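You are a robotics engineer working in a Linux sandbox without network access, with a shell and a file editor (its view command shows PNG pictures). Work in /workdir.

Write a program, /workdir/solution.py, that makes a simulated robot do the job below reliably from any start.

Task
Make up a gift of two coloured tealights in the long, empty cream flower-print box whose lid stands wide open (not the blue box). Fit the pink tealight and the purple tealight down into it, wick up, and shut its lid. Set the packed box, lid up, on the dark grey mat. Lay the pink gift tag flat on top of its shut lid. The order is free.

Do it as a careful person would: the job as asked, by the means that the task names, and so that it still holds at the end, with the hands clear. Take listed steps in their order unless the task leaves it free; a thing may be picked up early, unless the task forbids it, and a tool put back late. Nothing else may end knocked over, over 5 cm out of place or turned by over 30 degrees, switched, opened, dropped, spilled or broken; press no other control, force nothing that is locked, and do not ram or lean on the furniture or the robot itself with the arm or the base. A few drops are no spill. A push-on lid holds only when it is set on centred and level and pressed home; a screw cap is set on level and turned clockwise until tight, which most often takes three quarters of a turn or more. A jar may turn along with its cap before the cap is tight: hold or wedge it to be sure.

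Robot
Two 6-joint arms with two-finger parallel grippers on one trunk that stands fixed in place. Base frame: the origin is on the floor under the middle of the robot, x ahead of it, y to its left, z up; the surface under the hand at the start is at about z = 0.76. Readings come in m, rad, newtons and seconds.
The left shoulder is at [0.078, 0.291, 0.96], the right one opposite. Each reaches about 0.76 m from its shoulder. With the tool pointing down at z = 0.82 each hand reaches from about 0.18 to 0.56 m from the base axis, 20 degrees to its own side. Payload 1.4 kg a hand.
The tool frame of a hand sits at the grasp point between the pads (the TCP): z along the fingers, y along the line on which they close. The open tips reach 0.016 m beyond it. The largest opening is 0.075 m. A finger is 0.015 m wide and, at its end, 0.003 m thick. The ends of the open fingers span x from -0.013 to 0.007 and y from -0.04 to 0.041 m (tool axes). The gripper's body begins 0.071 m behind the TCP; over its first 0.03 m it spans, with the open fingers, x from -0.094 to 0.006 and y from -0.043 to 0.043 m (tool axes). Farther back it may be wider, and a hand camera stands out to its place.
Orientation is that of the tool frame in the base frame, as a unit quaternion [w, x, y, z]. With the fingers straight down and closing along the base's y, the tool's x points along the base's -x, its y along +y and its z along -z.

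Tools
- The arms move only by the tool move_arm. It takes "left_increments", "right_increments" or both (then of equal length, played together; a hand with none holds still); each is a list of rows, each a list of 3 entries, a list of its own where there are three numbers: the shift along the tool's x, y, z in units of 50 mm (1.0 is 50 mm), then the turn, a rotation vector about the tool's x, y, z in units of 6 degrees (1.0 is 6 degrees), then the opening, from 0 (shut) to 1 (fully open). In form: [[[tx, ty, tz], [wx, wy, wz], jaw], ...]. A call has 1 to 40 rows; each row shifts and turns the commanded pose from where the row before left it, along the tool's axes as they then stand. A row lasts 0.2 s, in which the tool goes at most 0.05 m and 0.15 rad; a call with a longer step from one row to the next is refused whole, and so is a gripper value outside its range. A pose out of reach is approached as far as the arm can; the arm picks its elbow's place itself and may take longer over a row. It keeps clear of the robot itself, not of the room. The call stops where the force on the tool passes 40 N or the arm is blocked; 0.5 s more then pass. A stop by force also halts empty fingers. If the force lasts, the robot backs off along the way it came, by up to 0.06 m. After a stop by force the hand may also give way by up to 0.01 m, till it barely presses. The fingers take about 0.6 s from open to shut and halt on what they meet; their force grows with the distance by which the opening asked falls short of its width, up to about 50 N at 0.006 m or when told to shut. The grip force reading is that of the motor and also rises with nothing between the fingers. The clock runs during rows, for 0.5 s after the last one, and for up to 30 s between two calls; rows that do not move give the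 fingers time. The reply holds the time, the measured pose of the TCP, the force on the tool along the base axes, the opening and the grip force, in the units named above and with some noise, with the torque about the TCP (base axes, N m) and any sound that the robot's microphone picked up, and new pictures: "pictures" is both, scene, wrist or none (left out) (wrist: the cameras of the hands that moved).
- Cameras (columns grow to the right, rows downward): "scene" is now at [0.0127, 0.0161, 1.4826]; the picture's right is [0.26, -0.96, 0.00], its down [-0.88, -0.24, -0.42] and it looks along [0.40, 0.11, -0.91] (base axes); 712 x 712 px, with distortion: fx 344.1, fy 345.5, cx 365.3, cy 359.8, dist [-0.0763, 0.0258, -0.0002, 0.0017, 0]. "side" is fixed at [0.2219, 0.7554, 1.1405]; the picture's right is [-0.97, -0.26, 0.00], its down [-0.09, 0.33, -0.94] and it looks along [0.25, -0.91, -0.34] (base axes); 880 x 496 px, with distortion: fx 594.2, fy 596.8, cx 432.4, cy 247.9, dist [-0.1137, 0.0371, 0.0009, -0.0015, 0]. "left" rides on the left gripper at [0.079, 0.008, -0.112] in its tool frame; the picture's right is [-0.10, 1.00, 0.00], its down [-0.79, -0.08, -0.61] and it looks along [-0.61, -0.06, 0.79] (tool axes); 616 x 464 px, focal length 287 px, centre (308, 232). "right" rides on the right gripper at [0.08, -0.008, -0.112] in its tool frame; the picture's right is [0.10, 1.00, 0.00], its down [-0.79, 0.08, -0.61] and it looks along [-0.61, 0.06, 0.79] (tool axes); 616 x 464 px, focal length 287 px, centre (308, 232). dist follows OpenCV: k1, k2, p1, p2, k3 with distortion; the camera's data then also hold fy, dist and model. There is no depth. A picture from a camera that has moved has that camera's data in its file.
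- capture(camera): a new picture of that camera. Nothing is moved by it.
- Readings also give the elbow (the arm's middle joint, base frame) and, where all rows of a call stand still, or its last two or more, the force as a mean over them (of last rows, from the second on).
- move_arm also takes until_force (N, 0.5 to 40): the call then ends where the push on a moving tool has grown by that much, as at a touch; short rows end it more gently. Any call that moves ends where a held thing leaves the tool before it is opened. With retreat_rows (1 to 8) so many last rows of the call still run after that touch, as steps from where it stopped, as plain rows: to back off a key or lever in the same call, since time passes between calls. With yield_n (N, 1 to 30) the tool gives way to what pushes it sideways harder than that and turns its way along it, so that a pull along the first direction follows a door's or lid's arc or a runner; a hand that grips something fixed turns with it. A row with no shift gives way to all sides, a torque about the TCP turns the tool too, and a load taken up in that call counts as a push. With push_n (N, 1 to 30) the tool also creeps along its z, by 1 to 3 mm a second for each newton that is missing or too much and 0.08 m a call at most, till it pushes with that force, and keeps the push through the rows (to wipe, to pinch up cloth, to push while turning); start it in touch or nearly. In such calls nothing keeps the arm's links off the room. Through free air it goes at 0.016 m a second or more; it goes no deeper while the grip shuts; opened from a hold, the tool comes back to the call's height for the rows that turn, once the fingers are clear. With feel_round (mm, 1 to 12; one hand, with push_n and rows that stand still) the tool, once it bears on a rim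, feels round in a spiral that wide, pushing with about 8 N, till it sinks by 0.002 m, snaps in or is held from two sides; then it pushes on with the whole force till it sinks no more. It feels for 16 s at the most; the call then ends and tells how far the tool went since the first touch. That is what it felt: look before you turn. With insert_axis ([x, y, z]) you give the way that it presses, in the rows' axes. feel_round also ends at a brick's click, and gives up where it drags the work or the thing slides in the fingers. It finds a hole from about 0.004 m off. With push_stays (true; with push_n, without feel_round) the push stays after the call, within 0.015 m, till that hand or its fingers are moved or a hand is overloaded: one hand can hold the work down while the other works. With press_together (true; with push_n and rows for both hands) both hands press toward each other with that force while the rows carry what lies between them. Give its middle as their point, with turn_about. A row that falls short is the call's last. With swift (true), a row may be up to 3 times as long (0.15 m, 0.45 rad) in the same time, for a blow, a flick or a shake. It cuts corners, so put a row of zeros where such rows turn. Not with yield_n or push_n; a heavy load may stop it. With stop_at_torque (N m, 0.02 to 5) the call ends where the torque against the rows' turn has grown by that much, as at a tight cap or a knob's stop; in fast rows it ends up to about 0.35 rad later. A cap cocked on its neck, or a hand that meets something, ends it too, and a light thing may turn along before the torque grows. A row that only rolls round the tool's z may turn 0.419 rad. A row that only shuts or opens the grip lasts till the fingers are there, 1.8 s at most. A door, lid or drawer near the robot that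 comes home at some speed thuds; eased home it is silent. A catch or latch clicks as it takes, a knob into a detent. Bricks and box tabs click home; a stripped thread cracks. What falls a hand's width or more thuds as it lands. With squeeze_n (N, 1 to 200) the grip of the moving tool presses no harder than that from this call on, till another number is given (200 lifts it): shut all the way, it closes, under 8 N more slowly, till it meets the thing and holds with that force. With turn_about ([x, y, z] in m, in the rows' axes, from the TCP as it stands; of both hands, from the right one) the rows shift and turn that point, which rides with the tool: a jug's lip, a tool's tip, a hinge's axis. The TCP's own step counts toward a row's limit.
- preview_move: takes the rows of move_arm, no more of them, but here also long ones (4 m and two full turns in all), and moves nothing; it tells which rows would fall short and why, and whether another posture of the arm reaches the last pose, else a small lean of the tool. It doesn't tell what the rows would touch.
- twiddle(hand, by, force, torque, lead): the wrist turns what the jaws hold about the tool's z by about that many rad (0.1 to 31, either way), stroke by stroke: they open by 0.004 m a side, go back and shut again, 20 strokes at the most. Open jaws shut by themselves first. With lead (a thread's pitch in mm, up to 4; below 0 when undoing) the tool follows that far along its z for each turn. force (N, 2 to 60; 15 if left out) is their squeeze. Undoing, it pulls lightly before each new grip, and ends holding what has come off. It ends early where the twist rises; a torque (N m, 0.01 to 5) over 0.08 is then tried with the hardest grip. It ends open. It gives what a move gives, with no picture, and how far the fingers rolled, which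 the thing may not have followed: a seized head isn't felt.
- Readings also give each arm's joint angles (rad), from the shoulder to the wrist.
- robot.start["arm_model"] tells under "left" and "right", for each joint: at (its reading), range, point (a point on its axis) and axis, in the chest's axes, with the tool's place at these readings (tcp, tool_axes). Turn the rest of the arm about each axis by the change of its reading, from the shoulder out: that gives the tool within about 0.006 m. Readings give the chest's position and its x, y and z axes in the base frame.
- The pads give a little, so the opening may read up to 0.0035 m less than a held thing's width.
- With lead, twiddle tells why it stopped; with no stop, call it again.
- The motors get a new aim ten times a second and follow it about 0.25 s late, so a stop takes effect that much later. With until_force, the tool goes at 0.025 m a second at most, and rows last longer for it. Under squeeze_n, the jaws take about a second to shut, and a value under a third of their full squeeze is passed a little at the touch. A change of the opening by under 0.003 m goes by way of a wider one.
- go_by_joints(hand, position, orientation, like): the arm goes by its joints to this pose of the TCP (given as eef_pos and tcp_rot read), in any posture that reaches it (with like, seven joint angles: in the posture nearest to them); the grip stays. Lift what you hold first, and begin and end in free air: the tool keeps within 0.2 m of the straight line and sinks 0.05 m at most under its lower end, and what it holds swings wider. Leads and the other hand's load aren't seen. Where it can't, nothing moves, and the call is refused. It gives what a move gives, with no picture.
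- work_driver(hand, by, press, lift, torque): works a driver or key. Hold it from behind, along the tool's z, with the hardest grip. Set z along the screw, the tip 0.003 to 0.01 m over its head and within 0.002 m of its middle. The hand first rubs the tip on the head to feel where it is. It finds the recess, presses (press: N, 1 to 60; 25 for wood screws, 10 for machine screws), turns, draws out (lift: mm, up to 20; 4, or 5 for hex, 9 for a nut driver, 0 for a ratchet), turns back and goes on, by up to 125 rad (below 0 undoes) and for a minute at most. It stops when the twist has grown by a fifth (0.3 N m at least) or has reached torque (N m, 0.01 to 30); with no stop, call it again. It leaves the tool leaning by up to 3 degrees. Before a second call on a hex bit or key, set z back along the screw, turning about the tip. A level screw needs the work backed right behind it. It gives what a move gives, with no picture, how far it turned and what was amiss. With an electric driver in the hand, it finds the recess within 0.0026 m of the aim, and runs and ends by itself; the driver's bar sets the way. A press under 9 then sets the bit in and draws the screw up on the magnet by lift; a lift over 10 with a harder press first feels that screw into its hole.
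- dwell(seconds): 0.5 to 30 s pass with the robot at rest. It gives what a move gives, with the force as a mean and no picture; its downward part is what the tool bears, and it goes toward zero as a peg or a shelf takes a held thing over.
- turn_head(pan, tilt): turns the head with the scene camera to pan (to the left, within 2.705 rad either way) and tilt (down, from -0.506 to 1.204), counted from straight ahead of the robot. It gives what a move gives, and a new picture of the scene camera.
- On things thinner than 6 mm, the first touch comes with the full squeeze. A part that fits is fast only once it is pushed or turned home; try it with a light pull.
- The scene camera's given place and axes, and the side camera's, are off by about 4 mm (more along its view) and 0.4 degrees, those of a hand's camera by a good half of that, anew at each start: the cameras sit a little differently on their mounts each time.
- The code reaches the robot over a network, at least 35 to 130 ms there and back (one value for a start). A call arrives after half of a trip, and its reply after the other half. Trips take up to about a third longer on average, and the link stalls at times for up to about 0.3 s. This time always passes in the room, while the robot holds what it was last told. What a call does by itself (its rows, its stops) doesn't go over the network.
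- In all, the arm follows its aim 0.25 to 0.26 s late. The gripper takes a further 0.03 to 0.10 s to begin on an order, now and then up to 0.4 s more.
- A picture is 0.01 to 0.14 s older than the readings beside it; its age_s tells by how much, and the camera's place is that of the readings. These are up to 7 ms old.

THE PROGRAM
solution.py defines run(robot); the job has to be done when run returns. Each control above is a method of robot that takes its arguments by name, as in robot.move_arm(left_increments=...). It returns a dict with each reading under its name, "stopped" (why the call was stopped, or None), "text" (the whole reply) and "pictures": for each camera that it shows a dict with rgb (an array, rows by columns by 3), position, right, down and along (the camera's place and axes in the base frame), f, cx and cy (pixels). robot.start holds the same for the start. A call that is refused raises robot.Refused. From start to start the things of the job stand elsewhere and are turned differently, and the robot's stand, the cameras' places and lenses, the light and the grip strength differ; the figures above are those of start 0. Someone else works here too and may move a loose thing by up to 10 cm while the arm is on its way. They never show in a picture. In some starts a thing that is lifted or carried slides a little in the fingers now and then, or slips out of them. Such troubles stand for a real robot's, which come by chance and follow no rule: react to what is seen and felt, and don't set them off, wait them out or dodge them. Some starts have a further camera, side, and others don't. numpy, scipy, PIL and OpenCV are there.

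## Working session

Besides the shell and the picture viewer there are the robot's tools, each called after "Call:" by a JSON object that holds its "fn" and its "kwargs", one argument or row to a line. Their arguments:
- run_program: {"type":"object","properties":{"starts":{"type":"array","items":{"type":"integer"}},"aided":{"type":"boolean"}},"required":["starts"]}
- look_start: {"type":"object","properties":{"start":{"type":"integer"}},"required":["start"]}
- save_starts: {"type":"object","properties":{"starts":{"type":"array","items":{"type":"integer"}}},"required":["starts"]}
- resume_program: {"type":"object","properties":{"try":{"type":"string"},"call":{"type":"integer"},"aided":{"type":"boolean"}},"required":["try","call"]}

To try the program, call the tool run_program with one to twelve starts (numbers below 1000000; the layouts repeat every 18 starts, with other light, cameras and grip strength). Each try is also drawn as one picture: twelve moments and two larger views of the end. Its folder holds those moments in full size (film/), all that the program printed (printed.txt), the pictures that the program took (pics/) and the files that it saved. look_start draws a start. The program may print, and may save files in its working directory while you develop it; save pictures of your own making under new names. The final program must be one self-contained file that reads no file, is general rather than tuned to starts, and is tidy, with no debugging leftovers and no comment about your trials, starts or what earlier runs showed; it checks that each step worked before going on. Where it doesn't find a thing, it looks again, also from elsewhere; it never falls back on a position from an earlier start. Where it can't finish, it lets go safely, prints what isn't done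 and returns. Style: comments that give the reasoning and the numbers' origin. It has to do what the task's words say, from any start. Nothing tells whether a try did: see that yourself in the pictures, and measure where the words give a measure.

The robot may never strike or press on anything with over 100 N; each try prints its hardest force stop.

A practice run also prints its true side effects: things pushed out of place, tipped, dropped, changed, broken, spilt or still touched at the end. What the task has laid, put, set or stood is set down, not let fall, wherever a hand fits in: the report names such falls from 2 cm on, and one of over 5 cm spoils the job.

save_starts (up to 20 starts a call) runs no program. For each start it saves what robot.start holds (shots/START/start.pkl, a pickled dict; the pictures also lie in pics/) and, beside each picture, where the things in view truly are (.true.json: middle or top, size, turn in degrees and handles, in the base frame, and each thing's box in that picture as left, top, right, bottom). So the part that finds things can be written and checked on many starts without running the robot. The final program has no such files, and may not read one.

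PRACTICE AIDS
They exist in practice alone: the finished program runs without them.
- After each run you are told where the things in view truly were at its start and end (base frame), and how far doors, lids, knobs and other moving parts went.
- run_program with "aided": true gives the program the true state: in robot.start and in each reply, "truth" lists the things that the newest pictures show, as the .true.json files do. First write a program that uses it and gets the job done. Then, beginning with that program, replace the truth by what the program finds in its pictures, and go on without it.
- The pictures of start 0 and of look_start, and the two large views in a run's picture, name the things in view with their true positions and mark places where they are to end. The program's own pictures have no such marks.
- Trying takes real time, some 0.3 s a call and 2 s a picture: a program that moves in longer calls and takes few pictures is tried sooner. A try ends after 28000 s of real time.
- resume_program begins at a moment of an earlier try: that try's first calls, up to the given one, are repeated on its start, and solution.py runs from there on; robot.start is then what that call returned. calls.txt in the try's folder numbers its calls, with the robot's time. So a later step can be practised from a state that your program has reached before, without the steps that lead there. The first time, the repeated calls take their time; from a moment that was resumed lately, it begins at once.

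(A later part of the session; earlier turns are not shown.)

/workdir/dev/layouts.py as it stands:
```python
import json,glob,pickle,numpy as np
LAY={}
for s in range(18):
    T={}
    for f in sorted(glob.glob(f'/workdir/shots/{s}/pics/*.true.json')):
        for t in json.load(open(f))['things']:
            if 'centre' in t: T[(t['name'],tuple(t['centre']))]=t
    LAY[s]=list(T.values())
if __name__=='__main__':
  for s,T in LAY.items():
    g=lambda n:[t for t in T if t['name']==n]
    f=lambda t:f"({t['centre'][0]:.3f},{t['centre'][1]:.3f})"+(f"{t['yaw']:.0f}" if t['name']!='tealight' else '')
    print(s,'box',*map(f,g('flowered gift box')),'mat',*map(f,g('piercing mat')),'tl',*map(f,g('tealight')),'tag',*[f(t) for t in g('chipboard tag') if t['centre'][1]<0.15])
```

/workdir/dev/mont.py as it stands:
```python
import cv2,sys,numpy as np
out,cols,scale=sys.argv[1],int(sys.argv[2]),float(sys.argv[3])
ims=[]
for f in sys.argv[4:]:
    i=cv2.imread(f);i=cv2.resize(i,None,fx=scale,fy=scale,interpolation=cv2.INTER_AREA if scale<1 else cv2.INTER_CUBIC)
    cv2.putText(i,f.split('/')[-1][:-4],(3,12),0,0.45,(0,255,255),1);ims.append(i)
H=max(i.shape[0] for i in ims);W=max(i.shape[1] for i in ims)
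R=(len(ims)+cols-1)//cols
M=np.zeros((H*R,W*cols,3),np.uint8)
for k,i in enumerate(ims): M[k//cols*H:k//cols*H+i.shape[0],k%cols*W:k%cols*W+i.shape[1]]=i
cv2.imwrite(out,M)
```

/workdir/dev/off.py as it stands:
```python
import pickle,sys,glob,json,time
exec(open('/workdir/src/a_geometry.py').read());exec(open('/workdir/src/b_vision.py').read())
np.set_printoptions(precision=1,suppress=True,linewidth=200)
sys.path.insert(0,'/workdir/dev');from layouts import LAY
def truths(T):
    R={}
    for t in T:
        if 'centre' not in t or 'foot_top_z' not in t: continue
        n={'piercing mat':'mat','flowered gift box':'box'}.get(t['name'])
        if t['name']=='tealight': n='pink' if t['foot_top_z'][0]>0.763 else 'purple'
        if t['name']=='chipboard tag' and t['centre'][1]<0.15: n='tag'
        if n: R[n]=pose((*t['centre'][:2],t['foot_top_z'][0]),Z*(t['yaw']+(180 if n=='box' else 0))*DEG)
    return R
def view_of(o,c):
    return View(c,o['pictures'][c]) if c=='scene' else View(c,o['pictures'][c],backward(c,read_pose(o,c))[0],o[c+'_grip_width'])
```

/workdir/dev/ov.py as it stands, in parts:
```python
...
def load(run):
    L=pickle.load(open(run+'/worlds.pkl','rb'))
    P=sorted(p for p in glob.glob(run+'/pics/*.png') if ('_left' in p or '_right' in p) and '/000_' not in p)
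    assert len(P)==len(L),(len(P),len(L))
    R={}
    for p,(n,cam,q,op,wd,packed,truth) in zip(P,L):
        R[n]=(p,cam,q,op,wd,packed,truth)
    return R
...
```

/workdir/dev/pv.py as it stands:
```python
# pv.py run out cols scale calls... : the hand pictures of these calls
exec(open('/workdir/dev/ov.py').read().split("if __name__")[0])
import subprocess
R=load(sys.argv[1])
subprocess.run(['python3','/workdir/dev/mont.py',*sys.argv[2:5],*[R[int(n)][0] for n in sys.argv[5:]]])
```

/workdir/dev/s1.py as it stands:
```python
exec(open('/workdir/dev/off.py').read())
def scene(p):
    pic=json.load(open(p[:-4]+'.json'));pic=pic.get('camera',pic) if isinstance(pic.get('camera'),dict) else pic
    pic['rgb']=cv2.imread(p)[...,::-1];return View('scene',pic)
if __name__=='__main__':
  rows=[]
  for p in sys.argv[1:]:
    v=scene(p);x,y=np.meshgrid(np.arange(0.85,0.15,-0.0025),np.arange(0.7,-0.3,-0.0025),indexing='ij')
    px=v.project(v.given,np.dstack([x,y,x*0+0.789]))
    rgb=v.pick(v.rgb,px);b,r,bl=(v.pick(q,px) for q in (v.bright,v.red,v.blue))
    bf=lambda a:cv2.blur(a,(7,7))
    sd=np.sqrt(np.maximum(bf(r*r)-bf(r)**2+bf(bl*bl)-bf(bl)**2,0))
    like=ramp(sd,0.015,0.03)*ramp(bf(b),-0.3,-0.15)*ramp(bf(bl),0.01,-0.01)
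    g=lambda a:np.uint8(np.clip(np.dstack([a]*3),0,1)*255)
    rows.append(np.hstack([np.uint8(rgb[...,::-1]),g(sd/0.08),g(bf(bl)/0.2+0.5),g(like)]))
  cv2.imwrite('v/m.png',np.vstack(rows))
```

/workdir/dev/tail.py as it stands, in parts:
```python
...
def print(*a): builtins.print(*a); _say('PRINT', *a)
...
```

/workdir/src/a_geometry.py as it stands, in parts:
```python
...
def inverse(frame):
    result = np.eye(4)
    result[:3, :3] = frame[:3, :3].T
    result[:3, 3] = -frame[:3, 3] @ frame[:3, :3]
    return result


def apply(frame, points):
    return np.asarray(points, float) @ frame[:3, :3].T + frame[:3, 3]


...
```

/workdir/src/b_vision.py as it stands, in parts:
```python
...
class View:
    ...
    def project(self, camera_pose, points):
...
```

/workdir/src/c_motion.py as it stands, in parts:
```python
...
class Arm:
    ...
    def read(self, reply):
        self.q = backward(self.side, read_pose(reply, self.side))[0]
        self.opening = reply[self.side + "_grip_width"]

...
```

```bash
cd /workdir && sed -n '/== set_box/,$p' runs/023_start8/out.txt | grep -v "scene \(tag\|purple\|mat\)" | cut -c1-190 | head -80
```

```text
== set_box [] call 20 t=86
== take left box lean 15 at [-80.5  -1.7  22.5] call 20
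   21 line l to [311.  353.3 845.5] err [-1.3  0.2 -0.6] rot [-0.1 -0.2 -0.1] f [-2.7, 1.0, 1.7] w 0.0212
      search purple 1.00@0.261,0.524 0.11@0.276,0.510 0.11@0.276,0.539
      fit 22 left purple* 1.00/32 s8 d [ 2.7  2.8 -0.7] at [251.8 525.3 761.8] tilt 0.4 truth-est [-2.8  4.7 -1.8] tilt 0
      fit 22 left box 0.89/171 s6 d [-0.1  0.9 -0. ] at [379.  310.5 762.4] tilt 0.8 yaw -35.8 lid 121 truth-est [-4.   0.5  2.6] tilt 0
   23 line l to [313.  356.2 807.7] err [-1.9 -0.8 -1.6] rot [ 0.1  0.3 -0. ] f [0.2, -1.0, 1.8] w 0.0212
      fit 24 left purple 1.00/32 s1 d [ 0.   0.2 -0.1] at [251.9 527.6 760.5] tilt 0.5 truth-est [-2.9  2.4 -0.5] tilt 0
      fit 24 left box 0.93/128 s4 d [-0.1  0.3 -0. ] at [378.9 310.9 762.4] tilt 0.7 yaw -35.9 lid 121 truth-est [-3.9  0.1  2.6] tilt 0
   25 line l to [313.  356.7 807.6] err [ 0.  -0.7 -0.9] rot [-0.1  0.1  0.2] f [-1.6, -1.0, -1.2] w 0.0212
   26 line l to [313.  356.7 785.6] err [-0.6  0.5  1.3] rot [-0.3  0.3 -0.1] f [0.1, 0.5, 2.1] w 0.0212
   27 grip (0,) -> 0.0004 moved [-1.  -0.8 -1.8] f [0.1, -0.4, 1.8]
   28 line l to [313.  356.7 819.6] err [2.9 0.9 0.8] rot [ 0.  -0.6 -0. ] f [0.9, 0.1, -1.3] w 0.0003
      fit 29 left box 0.97/79 s0 d [-0.   0.1  0.5] at [383.  313.2 798.8] tilt 0.2 yaw -35.8 lid 121 truth-est [-6.   1.8  1.2] tilt 1
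      fit 29 left purple 1.00/32 s2 d [ 0.1  0.3 -0.1] at [251.9 528.6 760.1] tilt 0.5 truth-est [-2.9  1.4 -0.1] tilt 0
== put left box call 29
   32 line l to [284.1 128.6 820.5] err [ 40.7 -25.6  17.1] rot [-5.6 -8.3  2.3] f [5.3, -0.9, 2.8] w 0.0004
      fit 33 left box 0.65/78 s4 d [-0.5 -0.5  4.1] at [248.2  92.  809.5] tilt 9.8 yaw -175.0 lid 126 truth-est [ -0.2   1.  -12.5] tilt 10
      fit 33 left mat 0.94/34 s4 d [0.3 0.5 0. ] at [204.  124.4 760.2] tilt 0.1 yaw 61.0 truth-est [-3.  -0.4 -0.2] tilt 0
   34 line l to [284.2 127.8 797.6] err [ 37.6 -15.7  12.9] rot [-3.9 -8.6  0.1] f [11.8, -5.3, 3.0] w 0.0037
      fit 35 left box 0.38/105 s15 d [-1.3 -3.5  9.2] at [243.9 103.9 789.1] tilt 8.7 yaw -178.5 lid 133 truth-est [-0.9 -3.9 -0.1] tilt 5 BAD
PRINT Looking afresh: the box is not seen in the hand
   36 grip (0,) -> 0.0037 moved [ 0. -0.  0.] f [12.0, -4.6, 1.3]
   39 line l to [312.9 356.3 811.7] err [-68.2  25.   19.1] rot [ 5.6 17.9 -5. ] f [1.3, -1.6, 0.0] w 0.0001
   40 line l to [312.9 356.3 780.7] err [-6.4  9.2  2. ] rot [ 1.   1.7 -1. ] f [-2.5, -1.2, 5.5] w 0.0005
== release ['left'] call 40 t=156
   41 grip (0.018,) -> 0.0173 moved [14.   5.6 -0.1] f [-2.8, -0.8, 1.6]
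   42 line l to [320.4 370.9 833.4] err [13.  14.3  5.9] rot [ 3.1 -3.1  1.9] f [0.9, 1.2, -3.5] w 0.0173
== survey [] call 42 t=160
   43 line l to [152.3 553.7 976. ] err [ 1.3 -0.9  1.9] rot [ 0.8 -0.2  0.7] f [-1.5, -3.6, -1.7] w 0.0173
      fit 44 scene box 0.65/195 s0 d [-0.6  0.8  0. ] at [370.5 320.1 762.4] tilt 0.0 yaw -37.2 lid 128 truth-est [-3.5  0.9 -2.4] tilt 0 BAD
      search box 0.79@0.370,0.321 0.58@0.379,0.310 0.56@0.362,0.327
      fit 44 scene box* 0.93/173 s13 d [-0.6 -0.8 -0. ] at [370.5 318.5 762.4] tilt 0.1 yaw -44.4 lid 124 truth-est [-3.5  2.5 -2.4] tilt 0
      fit 44 scene pink 0.00/32 s0 d [0. 0. 0.] at [455.9 197.1 760.9] tilt 2.0 truth-est [57.1 38.9  4.1] tilt 0 BAD
      search pink 1.00@0.520,0.239 0.08@0.535,0.254 0.08@0.505,0.224
      fit 44 scene pink 1.00/32 s0 d [-1.   0.2  0. ] at [518.4 238.7 762.5] tilt 0.6 truth-est [-5.4 -2.7  2.5] tilt 0
== set_box [] call 44 t=164
== take left box lean 15 at [-80.5  -1.7  22.5] call 44
   45 line l to [311.7 373.6 845. ] err [-1.5 -1.4  3.7] rot [ 0.1 -0.1 -0.4] f [0.2, 1.4, 2.7] w 0.0201
      fit 46 left pink 1.00/22 s1 d [ 0.3  0.  -0.5] at [518.6 238.7 762. ] tilt 0.6 truth-est [-5.6 -2.7  3. ] tilt 0
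      fit 46 left purple 1.00/32 s0 d [ 0.1  0.2 -0.1] at [252.2 530.5 760.3] tilt 0.4 truth-est [-3.2 -0.5 -0.3] tilt 0
      fit 46 left box 0.77/186 s18 d [ 1.1  1.8 -1.1] at [371.6 320.4 761.3] tilt 0.2 yaw -44.9 lid 125 truth-est [-4.6  0.6 -1.3] tilt 0
   47 line l to [313.4 376.  806. ] err [-1.3 -0.7 -1.6] rot [0.2 0.3 0.1] f [-0.5, -1.3, 2.2] w 0.0201
      fit 48 left purple 1.00/32 s0 d [-0.  -0.1  0.1] at [252.2 530.6 761.9] tilt 0.6 truth-est [-3.2 -0.6 -1.9] tilt 0
      fit 48 left box 0.92/138 s10 d [ 0.2  0.7 -0.2] at [371.8 321.2 761.1] tilt 0.1 yaw -45.2 lid 126 truth-est [-4.8 -0.2 -1.1] tilt 0
   49 line l to [313.9 377.1 805.5] err [-1.6  1.1 -1. ] rot [ 0.1  0.1 -0.1] f [-4.0, -2.2, 2.2] w 0.0201
   50 line l to [313.9 377.1 805.5] err [ 0.1 -0.4 -0.5] rot [-0.1  0.1 -0.3] f [-2.7, -0.5, 0.3] w 0.0201
   51 line l to [313.9 377.1 783.5] err [-0.4  0.6  1.4] rot [-0.1 -0.1  0.1] f [-0.2, 0.1, 1.5] w 0.0201
   52 grip (0,) -> 0.0006 moved [ 0.1 -0.9 -2. ] f [-0.1, 0.3, -0.1]
   53 line l to [313.9 377.1 817.5] err [ 1.2  1.7 -0.4] rot [-0.  -0.6  0.4] f [-0.7, -0.5, -3.2] w 0.0006
      fit 54 left box 0.95/111 s0 d [0.1 0.1 0.3] at [373.9 323.2 796. ] tilt 0.8 yaw -44.9 lid 126 truth-est [-5.9 -0.2 -2. ] tilt 1
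      fit 54 left purple 0.97/32 s0 d [ 0.  0. -0.] at [252.1 531.  762.9] tilt 0.5 truth-est [-3.1 -1.  -2.9] tilt 0
== put left box call 54
   56 line l to [285.  128.8 821.1] err [ 41.2 -21.3  16. ] rot [-4.5 -7.6  2. ] f [7.6, -1.3, 3.2] w 0.0004
      fit 57 left box 0.53/110 s3 d [-0.4 -1.5  2.6] at [249.1  97.6 808.1] tilt 7.9 yaw -175.6 lid 128 truth-est [-3.1  2.4 -9.1] tilt 8 BAD
PRINT Looking afresh: the box is not seen in the hand
   58 grip (0,) -> 0.0004 moved [-0.  -0.1  0.1] f [7.1, -2.1, 3.7]
   60 line l to [313.6 376.9 812.6] err [-27.9  16.3   9.2] rot [ 3.8  6.8 -1.6] f [-0.6, -0.6, -0.1] w 0.0002
   61 line l to [313.6 376.9 781.6] err [-1.6  3.2  1. ] rot [0.7 0.  0.4] f [0.9, 0.9, 2.8] w 0.0002
== release ['left'] call 61 t=219
   62 grip (0.018,) -> 0.0183 moved [-0.1 -0.  -0.1] f [-1.1, -0.2, 1.8]
   63 line l to [311.9 380.1 832.5] err [3.4 1.6 3.8] rot [ 0.4 -0.7  0.3] f [2.9, -0.2, -2.3] w 0.0183
== survey [] call 63 t=223
   64 line l to [152.3 553.7 976. ] err [-0.5  2.6  3.1] rot [ 0.8 -0.1  0.5] f [-1.5, -3.1, -2.5] w 0.0183
      fit 65 scene box 0.76/173 s0 d [-0.9 -0.3 -0. ] at [369.7 324.7 761. ] tilt 0.0 yaw -44.3 lid 127 truth-est [-5.7 -0.7 -1. ] tilt 0
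      search box 0.52@0.369,0.325 0.47@0.368,0.318 0.46@0.362,0.324
      fit 65 scene box* 0.73/173 s0 d [-0.8 -0.4 -0. ] at [369.7 324.6 761. ] tilt 0.0 yaw -44.3 lid 127 truth-est [-5.7 -0.6 -1. ] tilt 0
      fit 65 scene pink 1.00/32 s0 d [-0.   0.1 -0. ] at [516.6 236.9 767.7] tilt 0.5 truth-est [-3.6 -0.9 -2.7] tilt 0
      fit 65 scene pink 1.00/32 s0 d [-0.   0.1 -0. ] at [516.6 236.9 767.7] tilt 0.5 truth-est [-3.6 -0.9 -2.7] tilt 0
== set_box [] call 65 t=228
== take left box lean 15 at [-80.5  -1.7  22.5] call 65
   66 line l to [310.8 379.6 843.5] err [-0.7 -0.1  0.2] rot [ 0.1 -0.  -0.3] f [0.6, 0.5, 2.0] w 0.0211
      fit 67 left pink 1.00/12 s1 d [-0. -0. -0.] at [516.6 236.9 767.7] tilt 0.4 truth-est [-3.6 -0.9 -2.7] tilt 0
      fit 67 left purple 0.97/32 s0 d [0. 0. 0.] at [252.8 531.3 763. ] tilt 0.5 truth-est [-3.8 -1.3 -3. ] tilt 0
      fit 67 left box 0.56/185 s2 d [-0.5  0.6 -0.2] at [369.2 325.2 760.8] tilt 0.0 yaw -44.7 lid 127 truth-est [-5.2 -1.2 -0.8] tilt 0 BAD
      fit 67 left box 0.55/185 s0 d [-0.9  0.9 -0.2] at [368.9 325.6 760.8] tilt 0.0 yaw -44.8 lid 127 truth-est [-4.9 -1.6 -0.8] tilt 0 BAD
PRINT Looking afresh: the box is not where it was
== survey [] call 67 t=233
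   68 line l to [152.3 553.7 976. ] err [-0.1 -1.2 -0.9] rot [-0.   0.2  0.2] f [-1.1, -4.4, -1.5] w 0.0211
      fit 69 scene box 0.77/173 s0 d [-0.5  0.4 -0. ] at [369.2 325.  761. ] tilt 0.0 yaw -44.3 lid 127 truth-est [-5.2 -1.  -1. ] tilt 0
```

View /workdir/runs/023_start8/film.png

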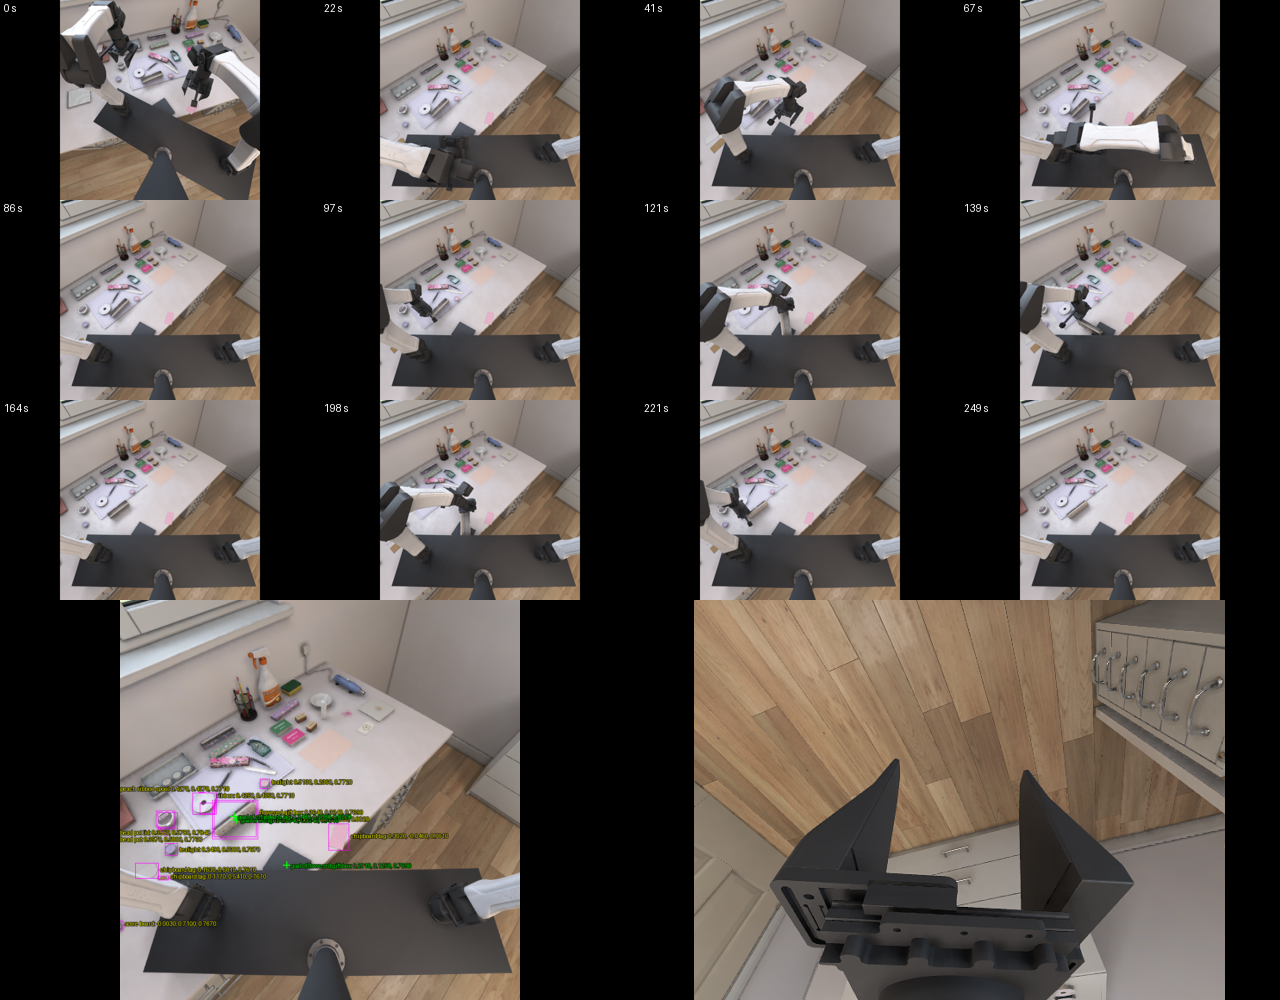

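```bash
cd /workdir && sed -n '28,45p' runs/023_start8/calls.txt | cut -c1-400; ls runs/023_start8/film; python3 dev/pv.py runs/023_start8 v/m.png 3 0.7 29 33 35 2>&1 | tail -3; ls runs/023_start8/pics | tr '\n' ' '
```

```text
28 103.0 s move_arm
29 103.8 s move_arm
30 112.8 s move_arm
31 121.5 s move_arm
32 122.9 s move_arm
33 123.8 s move_arm
34 127.4 s move_arm
35 128.3 s move_arm
36 130.1 s move_arm
37 138.8 s move_arm
38 147.5 s move_arm
39 149.1 s move_arm
40 155.6 s move_arm
41 157.5 s move_arm
42 159.5 s move_arm
43 162.9 s move_arm
44 164.1 s turn_head
45 169.2 s move_arm
00_0s.png
01_22s.png
02_41s.png
03_67s.png
04_86s.png
05_97s.png
06_121s.png
07_139s.png
08_164s.png
09_198s.png
10_221s.png
11_249s.png
000_left.json 000_left.png 000_right.json 000_right.png 000_scene.json 000_scene.png 000_side.json 000_side.png 004_scene.json 004_scene.png 007_left.json 007_left.png 011_left.json 011_left.png 014_left.json 014_left.png 019_right.json 019_right.png 023_right.json 023_right.png 026_right.json 026_right.png 029_scene.json 029_scene.png 032_left.json 032_left.png 034_left.json 034_left.png 041_left.json 041_left.png 047_left.json 047_left.png 049_left.json 049_left.png 062_scene.json 062_scene.png 064_left.json 064_left.png 066_left.json 066_left.png 073_left.json 073_left.png 078_left.json 078_left.png 088_scene.json 088_scene.png 090_left.json 090_left.png 092_scene.json 092_scene.png 094_left.json 094_left.png 
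```

```bash
cd /workdir && python3 dev/layouts.py; python3 dev/mont.py v/m.png 2 1.0 runs/023_start8/pics/047_left.png runs/023_start8/pics/049_left.png runs/023_start8/film/06_121s.png runs/023_start8/film/09_198s.png
```

```text
0 box (0.485,0.055)99 mat (0.312,0.180)152 tl (0.500,-0.063) (0.516,0.274) tag (0.333,-0.180)6
1 box (0.508,0.047)79 mat (0.303,0.227)169 tl (0.505,-0.080) (0.565,0.287) tag (0.313,-0.185)-28
2 box (0.535,0.055)99 mat (0.269,0.147)21 tl (0.531,-0.074) (0.477,0.305) tag (0.258,-0.053)-119
3 box (0.485,0.055)99 mat (0.235,0.105)108 tl (0.491,-0.064) (0.519,0.277) tag (0.298,-0.228)66
4 box (0.485,0.055)99 mat (0.310,0.044)80 tl (0.469,-0.071) (0.549,0.249) tag (0.246,-0.110)150
5 box (0.535,0.055)99 mat (0.288,0.065)17 tl (0.505,-0.063) (0.564,0.304) tag (0.259,-0.065)104
6 box (0.535,0.005)99 mat (0.290,0.095)-162 tl (0.536,-0.114) (0.485,0.218) tag (0.308,-0.238)10
7 box (0.485,0.055)99 mat (0.299,0.052)-155 tl (0.505,-0.065) (0.500,0.253) tag (0.249,-0.162)99
8 box (0.375,0.311)144 mat (0.201,0.124)61 tl (0.449,0.194) (0.249,0.530) tag (0.302,-0.046)-17
9 box (0.558,-0.012)90 mat (0.383,-0.039)-86 tl (0.551,-0.133) (0.496,0.157) tag (0.422,-0.205)17
10 box (0.535,0.055)99 mat (0.312,0.040)92 tl (0.505,-0.080) (0.628,0.331) tag (0.413,-0.183)-10
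11 box (0.485,0.055)99 mat (0.279,0.166)-132 tl (0.515,-0.069) (0.415,0.280) tag (0.281,0.011)-32
12 box (0.535,0.005)99 mat (0.342,0.154)158 tl (0.511,-0.118) (0.616,0.258) tag (0.312,-0.112)-147
13 box (0.585,-0.045)99 mat (0.318,0.025)-164 tl (0.559,-0.169) (0.488,0.176) tag (0.286,-0.159)110
14 box (0.535,0.055)99 mat (0.342,0.151)121 tl (0.529,-0.073) (0.453,0.317) tag (0.411,-0.086)82
15 box (0.509,0.052)77 mat (0.297,0.127)-75 tl (0.537,-0.075) (0.644,0.338) tag (0.243,-0.029)-109
16 box (0.460,0.000)98 mat (0.245,0.147)-178 tl (0.483,-0.127) (0.410,0.292) tag (0.238,-0.247)-113
17 box (0.535,-0.045)99 mat (0.327,-0.085)-14 tl (0.497,-0.159) (0.582,0.187) tag (0.356,-0.209)38
```

View /workdir/v/m.png

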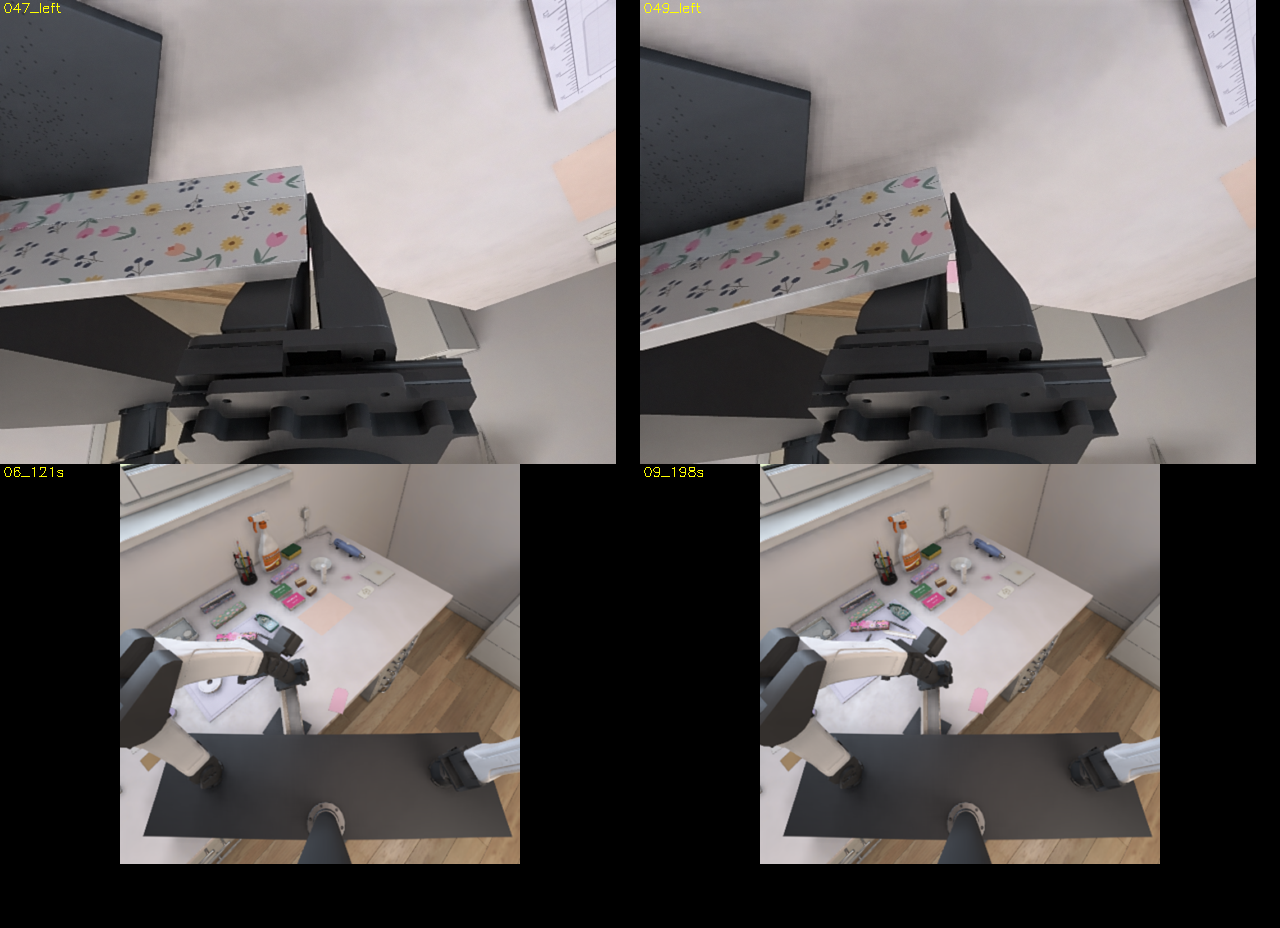

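```bash
cd /workdir && ls shots/8/pics shots/3/pics; cat > dev/pl.py <<'E'
exec(open('/workdir/dev/s1.py').read().split("if __name__")[0])
ims=[]
for p in sys.argv[2:]:
    v=scene(p);im=cv2.imread(p);im=np.uint8(255*(im/255.)**0.6)
    xf,z0,z1,yh=map(float,sys.argv[1].split(','))
    for z,c in ((z0,(0,255,0)),(z1,(0,0,255))):
        pts=np.array([(xf,y,z) for y in np.linspace(-yh,yh,40)]+[(x,s*yh,z) for x in np.linspace(-0.1,xf,14) for s in (1,-1)])
        ok=apply(inverse(v.given),pts)[:,2]>0.03
        for u,w in v.project(v.given,pts)[ok]:
            if abs(u)<2000 and abs(w)<2000: cv2.circle(im,(int(round(u)),int(round(w))),1,c,-1)
    ims.append(cv2.resize(im,None,fx=600/im.shape[0],fy=600/im.shape[0]))
cv2.imwrite('v/m.png',np.hstack(ims))
E
python3 dev/pl.py 0.165,0.82,0.843,0.39 runs/023_start8/pics/062_scene.png runs/023_start8/pics/047_left.png
```

```text
shots/3/pics:
000_left.json
000_left.png
000_left.true.json
000_right.json
000_right.png
000_right.true.json
000_scene.json
000_scene.png
000_scene.true.json
000_side.json
000_side.png
000_side.true.json

shots/8/pics:
000_left.json
000_left.png
000_left.true.json
000_right.json
000_right.png
000_right.true.json
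000_scene.json
000_scene.png
000_scene.true.json
000_side.json
000_side.png
000_side.true.json
```

View /workdir/v/m.png

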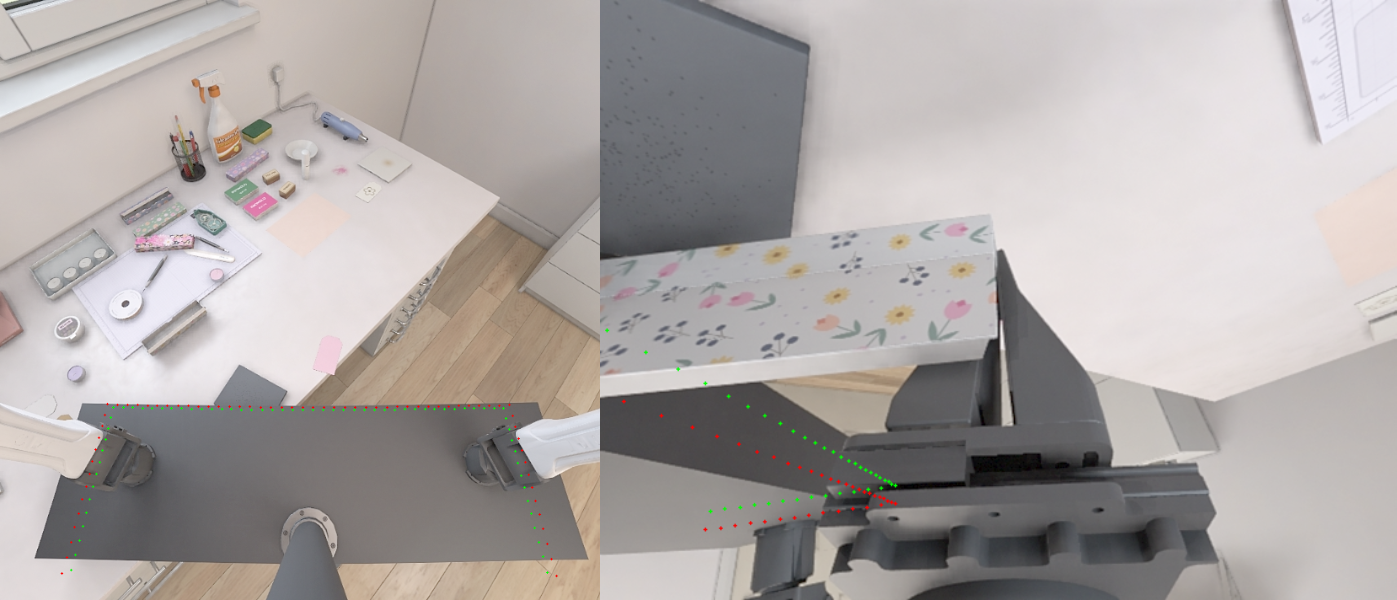

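```bash
cd /workdir && python3 dev/pl.py 0.16,0.80,0.88,0.42 runs/023_start8/pics/062_scene.png runs/023_start8/pics/047_left.png; cp v/m.png v/m1.png; grep -h -A12 '"position"' runs/023_start8/pics/047_left.json | head -5; python3 - <<'E'
import json,glob,numpy as np
for f in sorted(glob.glob('/workdir/runs/02[23]*/pics/*_left.json')+glob.glob('/workdir/runs/02[23]*/pics/*_right.json')):
    p=json.load(open(f));p=p.get('camera',p) if isinstance(p.get('camera'),dict) else p
    if p['along'][0]<-0.55: print(f[14:],np.round(p['position'],2),np.round(p['along'],2))
E
```

```text
{"position": [0.3157, 0.2207, 0.9119], "right": [0.9922, -0.0136, 0.1238], "down": [-0.1108, -0.5493, 0.8282], "along": [0.0567, -0.8356, -0.5465], "f": 287.3, "cx": 308.0, "cy": 232.0, "age_s": 0.04}
022_start0/pics/145_right.json [0.36 0.19 0.97] [-0.61  0.01 -0.8 ]
022_start0/pics/148_right.json [0.36 0.2  0.93] [-0.63 -0.02 -0.78]
022_start0/pics/152_right.json [0.36 0.19 0.98] [-0.61 -0.01 -0.79]
```

View /workdir/v/m1.png

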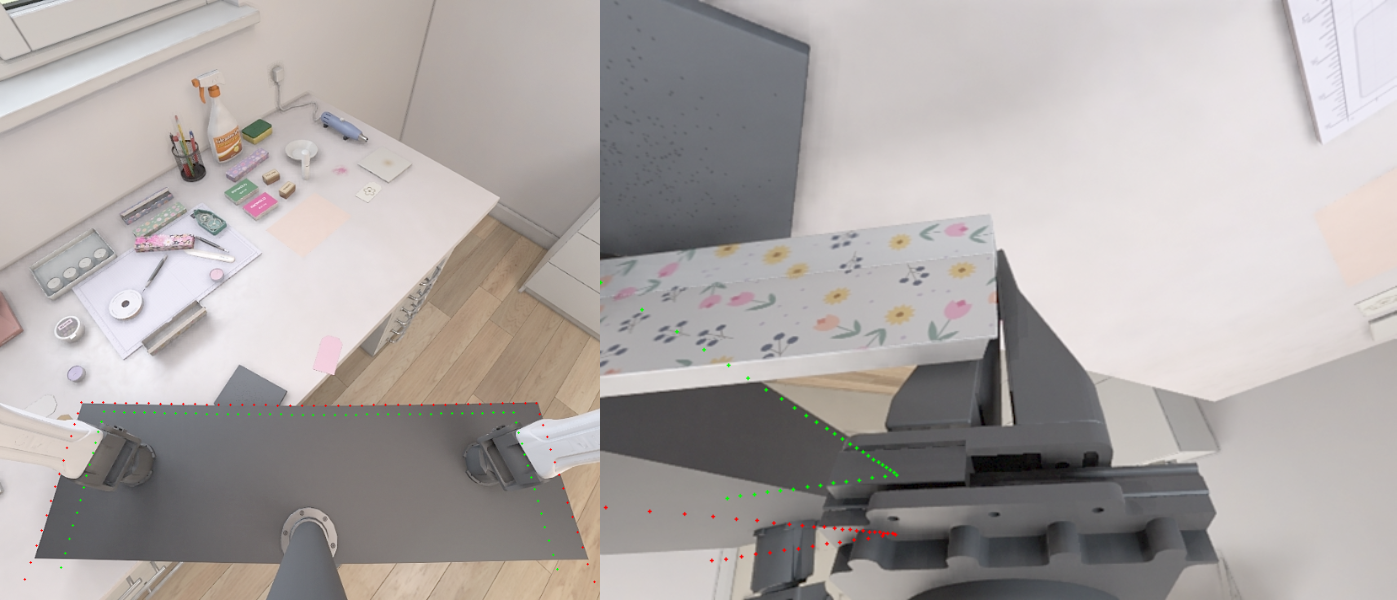

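```bash
cd /workdir && cat dev/ov.py; sed -n '/== take/,$p' runs/023_start1/out.txt | grep -n "pink\|==\|PRINT" | cut -c1-200 | head -40; grep -B8 "PRINT Look" runs/023_start4/out.txt | cut -c1-200
```

```text
# overlay of the belief on hand views of a run: ov.py run out kind calls...
exec(open('/workdir/dev/off.py').read())
import os
def load(run):
    L=pickle.load(open(run+'/worlds.pkl','rb'))
    P=sorted(p for p in glob.glob(run+'/pics/*.png') if ('_left' in p or '_right' in p) and '/000_' not in p)
    assert len(P)==len(L),(len(P),len(L))
    R={}
    for p,(n,cam,q,op,wd,packed,truth) in zip(P,L):
        R[n]=(p,cam,q,op,wd,packed,truth)
    return R
def get(R,n):
    p,cam,q,op,wd,packed,truth=R[n]
    pic=json.load(open(p[:-4]+'.json'));pic=pic.get('camera',pic) if isinstance(pic.get('camera'),dict) else pic
    pic['rgb']=cv2.imread(p)[...,::-1]
    w=World();w.__dict__.update(wd)
    return View(cam,pic,q,op),w,pic['rgb']
def draw(view,w,rgb,names,centre,half=70,k=4):
    c=np.int32(view.project(w.camera(view),w.thing(centre)[:3,3]+Z*0.008))
    M=np.float32([[k,0,-k*(c[0]-half)+(k-1)/2],[0,k,-k*(c[1]-half)+(k-1)/2]])
    im=cv2.warpAffine(np.ascontiguousarray(rgb[...,::-1]),M,(2*half*k,2*half*k),flags=cv2.INTER_CUBIC)
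    im=np.uint8(255*(im/255.)**0.75)
    for name in names:
        eye=apply(inverse(w.thing(name)),w.camera(view)[:3,3])
        p,d,l=sample_edges(outline(name,eye,w.lid),0.004)
        P=apply(w.thing(name),with_lid(p,l,w.lid));h=w.hidden(view,P,name)
        for (u,v),hh in zip(view.project(w.camera(view),P)@M[:,:2].T+M[:,2],h):
            cv2.circle(im,(int(round(u)),int(round(v))),1,(255,0,0) if hh else (0,255,0),-1)
    return im
if __name__=='__main__':
    R=load(sys.argv[1]);name=sys.argv[3];ims=[]
    half=int(os.environ.get('HALF',50));k=int(os.environ.get('K',3))
    for n in map(int,sys.argv[4:]):
        view,w,rgb=get(R,n);im=draw(view,w,rgb,[name],name,half,k);cv2.putText(im,str(n),(3,14),0,0.5,(0,255,255),1);ims.append(im)
    cols=int(os.environ.get('COLS',4))
    while len(ims)%cols: ims.append(ims[0]*0)
    cv2.imwrite(sys.argv[2],np.vstack([np.hstack(ims[i:i+cols]) for i in range(0,len(ims),cols)]))
1:== take left box lean 20 at [-80.5  -2.3  22. ] call 19
3:      search pink 0.85@0.521,-0.091 0.23@0.541,-0.097 0.20@0.515,-0.071
4:      fit 21 left pink* 0.90/20 s2 d [-0.6  0.3  0.5] at [515.9 -78.5 761.6] tilt 1.2 truth-est [-10.9  -1.5   3.4] tilt 0
17:== put left box call 29
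28:== release ['left'] call 35 t=100
31:== survey [] call 37 t=104
40:      fit 39 scene pink 1.00/32 s0 d [ 0.  0. -0.] at [515.4 -79.1 761.8] tilt 0.9 truth-est [-10.4  -0.9   3.2] tilt 0
41:      fit 39 scene pink 1.00/32 s0 d [ 0.  0. -0.] at [515.4 -79.1 761.8] tilt 0.9 truth-est [-10.4  -0.9   3.2] tilt 0
44:== pack ['pink'] call 39 t=113
45:== take right pink lean 25 at [-4.9  0.  21.5] call 39
48:      search pink 1.00@0.491,-0.064 0.17@0.484,-0.084 0.16@0.511,-0.066
49:      fit 41 right pink* 1.00/32 s35 d [-5.3 -0.2  1. ] at [510.1 -79.3 762.8] tilt 1.3 truth-est [-5.1 -0.7  2.2] tilt 0 BAD
50:      fit 41 right pink 1.00/32 s5 d [-3.1 -8.7  2.1] at [487.9 -73.2 764.6] tilt 1.8 truth-est [17.1 -6.8  0.4] tilt 0
51:      fit 41 right pink 1.00/32 s3 d [-0.9 -1.6  0.1] at [487.  -74.8 764.6] tilt 0.1 truth-est [18.  -5.2  0.4] tilt 0
52:PRINT Looking afresh: the pink is not where it was
53:== survey [] call 41 t=120
62:      fit 43 scene pink 0.00/32 s0 d [0. 0. 0.] at [487.  -74.8 764.6] tilt 0.1 truth-est [18.  -5.2  0.4] tilt 0 BAD
63:      search pink 1.00@0.512,-0.079 0.09@0.529,-0.069 0.05@0.527,-0.093
64:      fit 43 scene pink* 1.00/32 s43 d [17.  -4.6  0.4] at [504.  -79.3 765. ] tilt 0.2 truth-est [ 1.  -0.7 -0. ] tilt 0 BAD
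65:      fit 43 scene pink 1.00/32 s0 d [1.1 0.8 0.1] at [515.  -78.7 762.6] tilt 0.6 truth-est [-10.   -1.3   2.4] tilt 0
68:== pack ['pink'] call 43 t=127
69:== take right pink lean 25 at [-4.9  0.  21.5] call 43
72:      fit 45 right pink 0.09/32 s1 d [ 1.7  0.  -0.4] at [517.3 -78.1 762.2] tilt 0.5 truth-est [-12.3  -1.9   2.8] tilt 0 BAD
73:      fit 45 right pink 0.09/32 s0 d [2.7 0.5 0. ] at [518.4 -77.7 762.6] tilt 0.0 truth-est [-13.4  -2.3   2.4] tilt 0 BAD
74:PRINT Looking afresh: the pink is not where it was
75:== survey [] call 45 t=135
84:      fit 47 scene pink 1.00/32 s0 d [-0.1 -0.1  0. ] at [515.6 -78.3 762.6] tilt 0.0 truth-est [-10.6  -1.7   2.4] tilt 0
85:      fit 47 scene pink 1.00/32 s0 d [-0.1 -0.1  0. ] at [515.6 -78.3 762.6] tilt 0.0 truth-est [-10.6  -1.7   2.4] tilt 0
88:== pack ['pink'] call 47 t=142
89:== take right pink lean 25 at [-4.9  0.  21.5] call 47
92:      fit 49 right pink 0.09/32 s1 d [1.2 0.4 0. ] at [516.8 -77.8 762.6] tilt 0.0 truth-est [-11.8  -2.2   2.4] tilt 0 BAD
93:      fit 49 right pink 0.09/32 s1 d [3.  0.1 0. ] at [518.6 -78.1 762.6] tilt 0.0 truth-est [-13.6  -1.9   2.4] tilt 0 BAD
94:PRINT Looking afresh: the pink is not where it was
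95:== survey [] call 49 t=149
104:      fit 51 scene pink 1.00/32 s0 d [0.2 0.2 0. ] at [515.8 -78.1 762.6] tilt 0.0 truth-est [-10.8  -1.9   2.4] tilt 0
105:      fit 51 scene pink 1.00/32 s0 d [0.2 0.2 0. ] at [515.8 -78.1 762.6] tilt 0.0 truth-est [-10.8  -1.9   2.4] tilt 0
108:== pack ['pink'] call 51 t=156
109:== take right pink lean 25 at [-4.9  0.  21.5] call 51
112:      fit 53 right pink 0.06/32 s1 d [ 1.  -0.1 -0. ] at [516.9 -78.1 762.6] tilt 0.0 truth-est [-11.9  -1.9   2.4] tilt 0 BAD
113:      fit 53 right pink 0.09/32 s0 d [ 2.5 -0.8  0. ] at [518.4 -78.8 762.6] tilt 0.0 truth-est [-13.4  -1.2   2.4] tilt 0 BAD
      fit 61 scene purple 1.00/32 s0 d [ 0. -0.  0.] at [548.5 254.7 758.5] tilt 0.4 truth-est [ 0.5 -5.7  1.5] tilt 0
== pack ['purple'] call 61 t=180
== take left purple lean 15 at [-3.1  0.  22.5] call 61
   62 line l to [545.4 254.9 840.9] err [-0.  -1.1 -0. ] rot [ 0.1 -0.2  0.1] f [3.5, -0.3, 1.4] w 0.0545
      fit 63 left purple 1.00/32 s0 d [-0.1 -0.   0.1] at [548.4 254.7 758.5] tilt 0.4 truth-est [ 0.6 -5.7  1.5] tilt 0
   64 line l to [545.3 254.8 803. ] err [-0.4  0.1  0.1] rot [ 0.   0.  -0.1] f [-1.0, 0.6, 1.4] w 0.0545
      fit 65 left purple 0.00/32 s0 d [0. 0. 0.] at [548.4 254.7 758.5] tilt 0.4 truth-est [47.6 78.3  1.5] tilt 0 BAD
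      fit 65 left purple 0.00/32 s0 d [0. 0. 0.] at [548.4 254.7 758.5] tilt 0.0 truth-est [47.6 78.3  1.5] tilt 0 BAD
PRINT Looking afresh: the purple is not where it was
--
   112 line r to [310.1  46.3 813.7] err [-0.   0.   0.5] rot [-0.1  0.3  0.2] f [-2.1, -1.1, -1.9] w 0.0492
   113 line r to [310.1  46.3 802.7] err [0.4 1.1 2.9] rot [ 0.2 -0.3 -0.2] f [0.8, 0.9, 4.4] w 0.0492
== release ['right'] call 113 t=311
   114 grip (0.062,) -> 0.0626 moved [-0.6 -0.7 -2.4] f [0.4, 0.7, 2.0]
   115 line r to [309.9  46.7 853.2] err [-0.7 -0.8 -2.3] rot [ 0.1 -0.   0. ] f [0.1, 0.2, -2.0] w 0.0626
      fit 116 right mat 1.00/58 s1 d [-0.  0.  0.] at [307.3  47.6 760. ] tilt 0.1 yaw 80.6 truth-est [ 2.7 -3.6  0. ] tilt 0
      fit 116 right box 0.54/56 s0 d [-0.1  0.2 -0.3] at [308.7  46.  768.8] tilt 0.0 yaw -175.5 lid 0 truth-est [ 2.3 -4.   0.2] tilt 0 BAD
      fit 116 right box 0.57/56 s1 d [-0.2  0.2 -0.4] at [308.6  46.  768.6] tilt 0.0 yaw -175.5 lid 0 truth-est [ 2.4 -4.   0.4] tilt 0 BAD
PRINT Looking afresh: the box is not where it was
```

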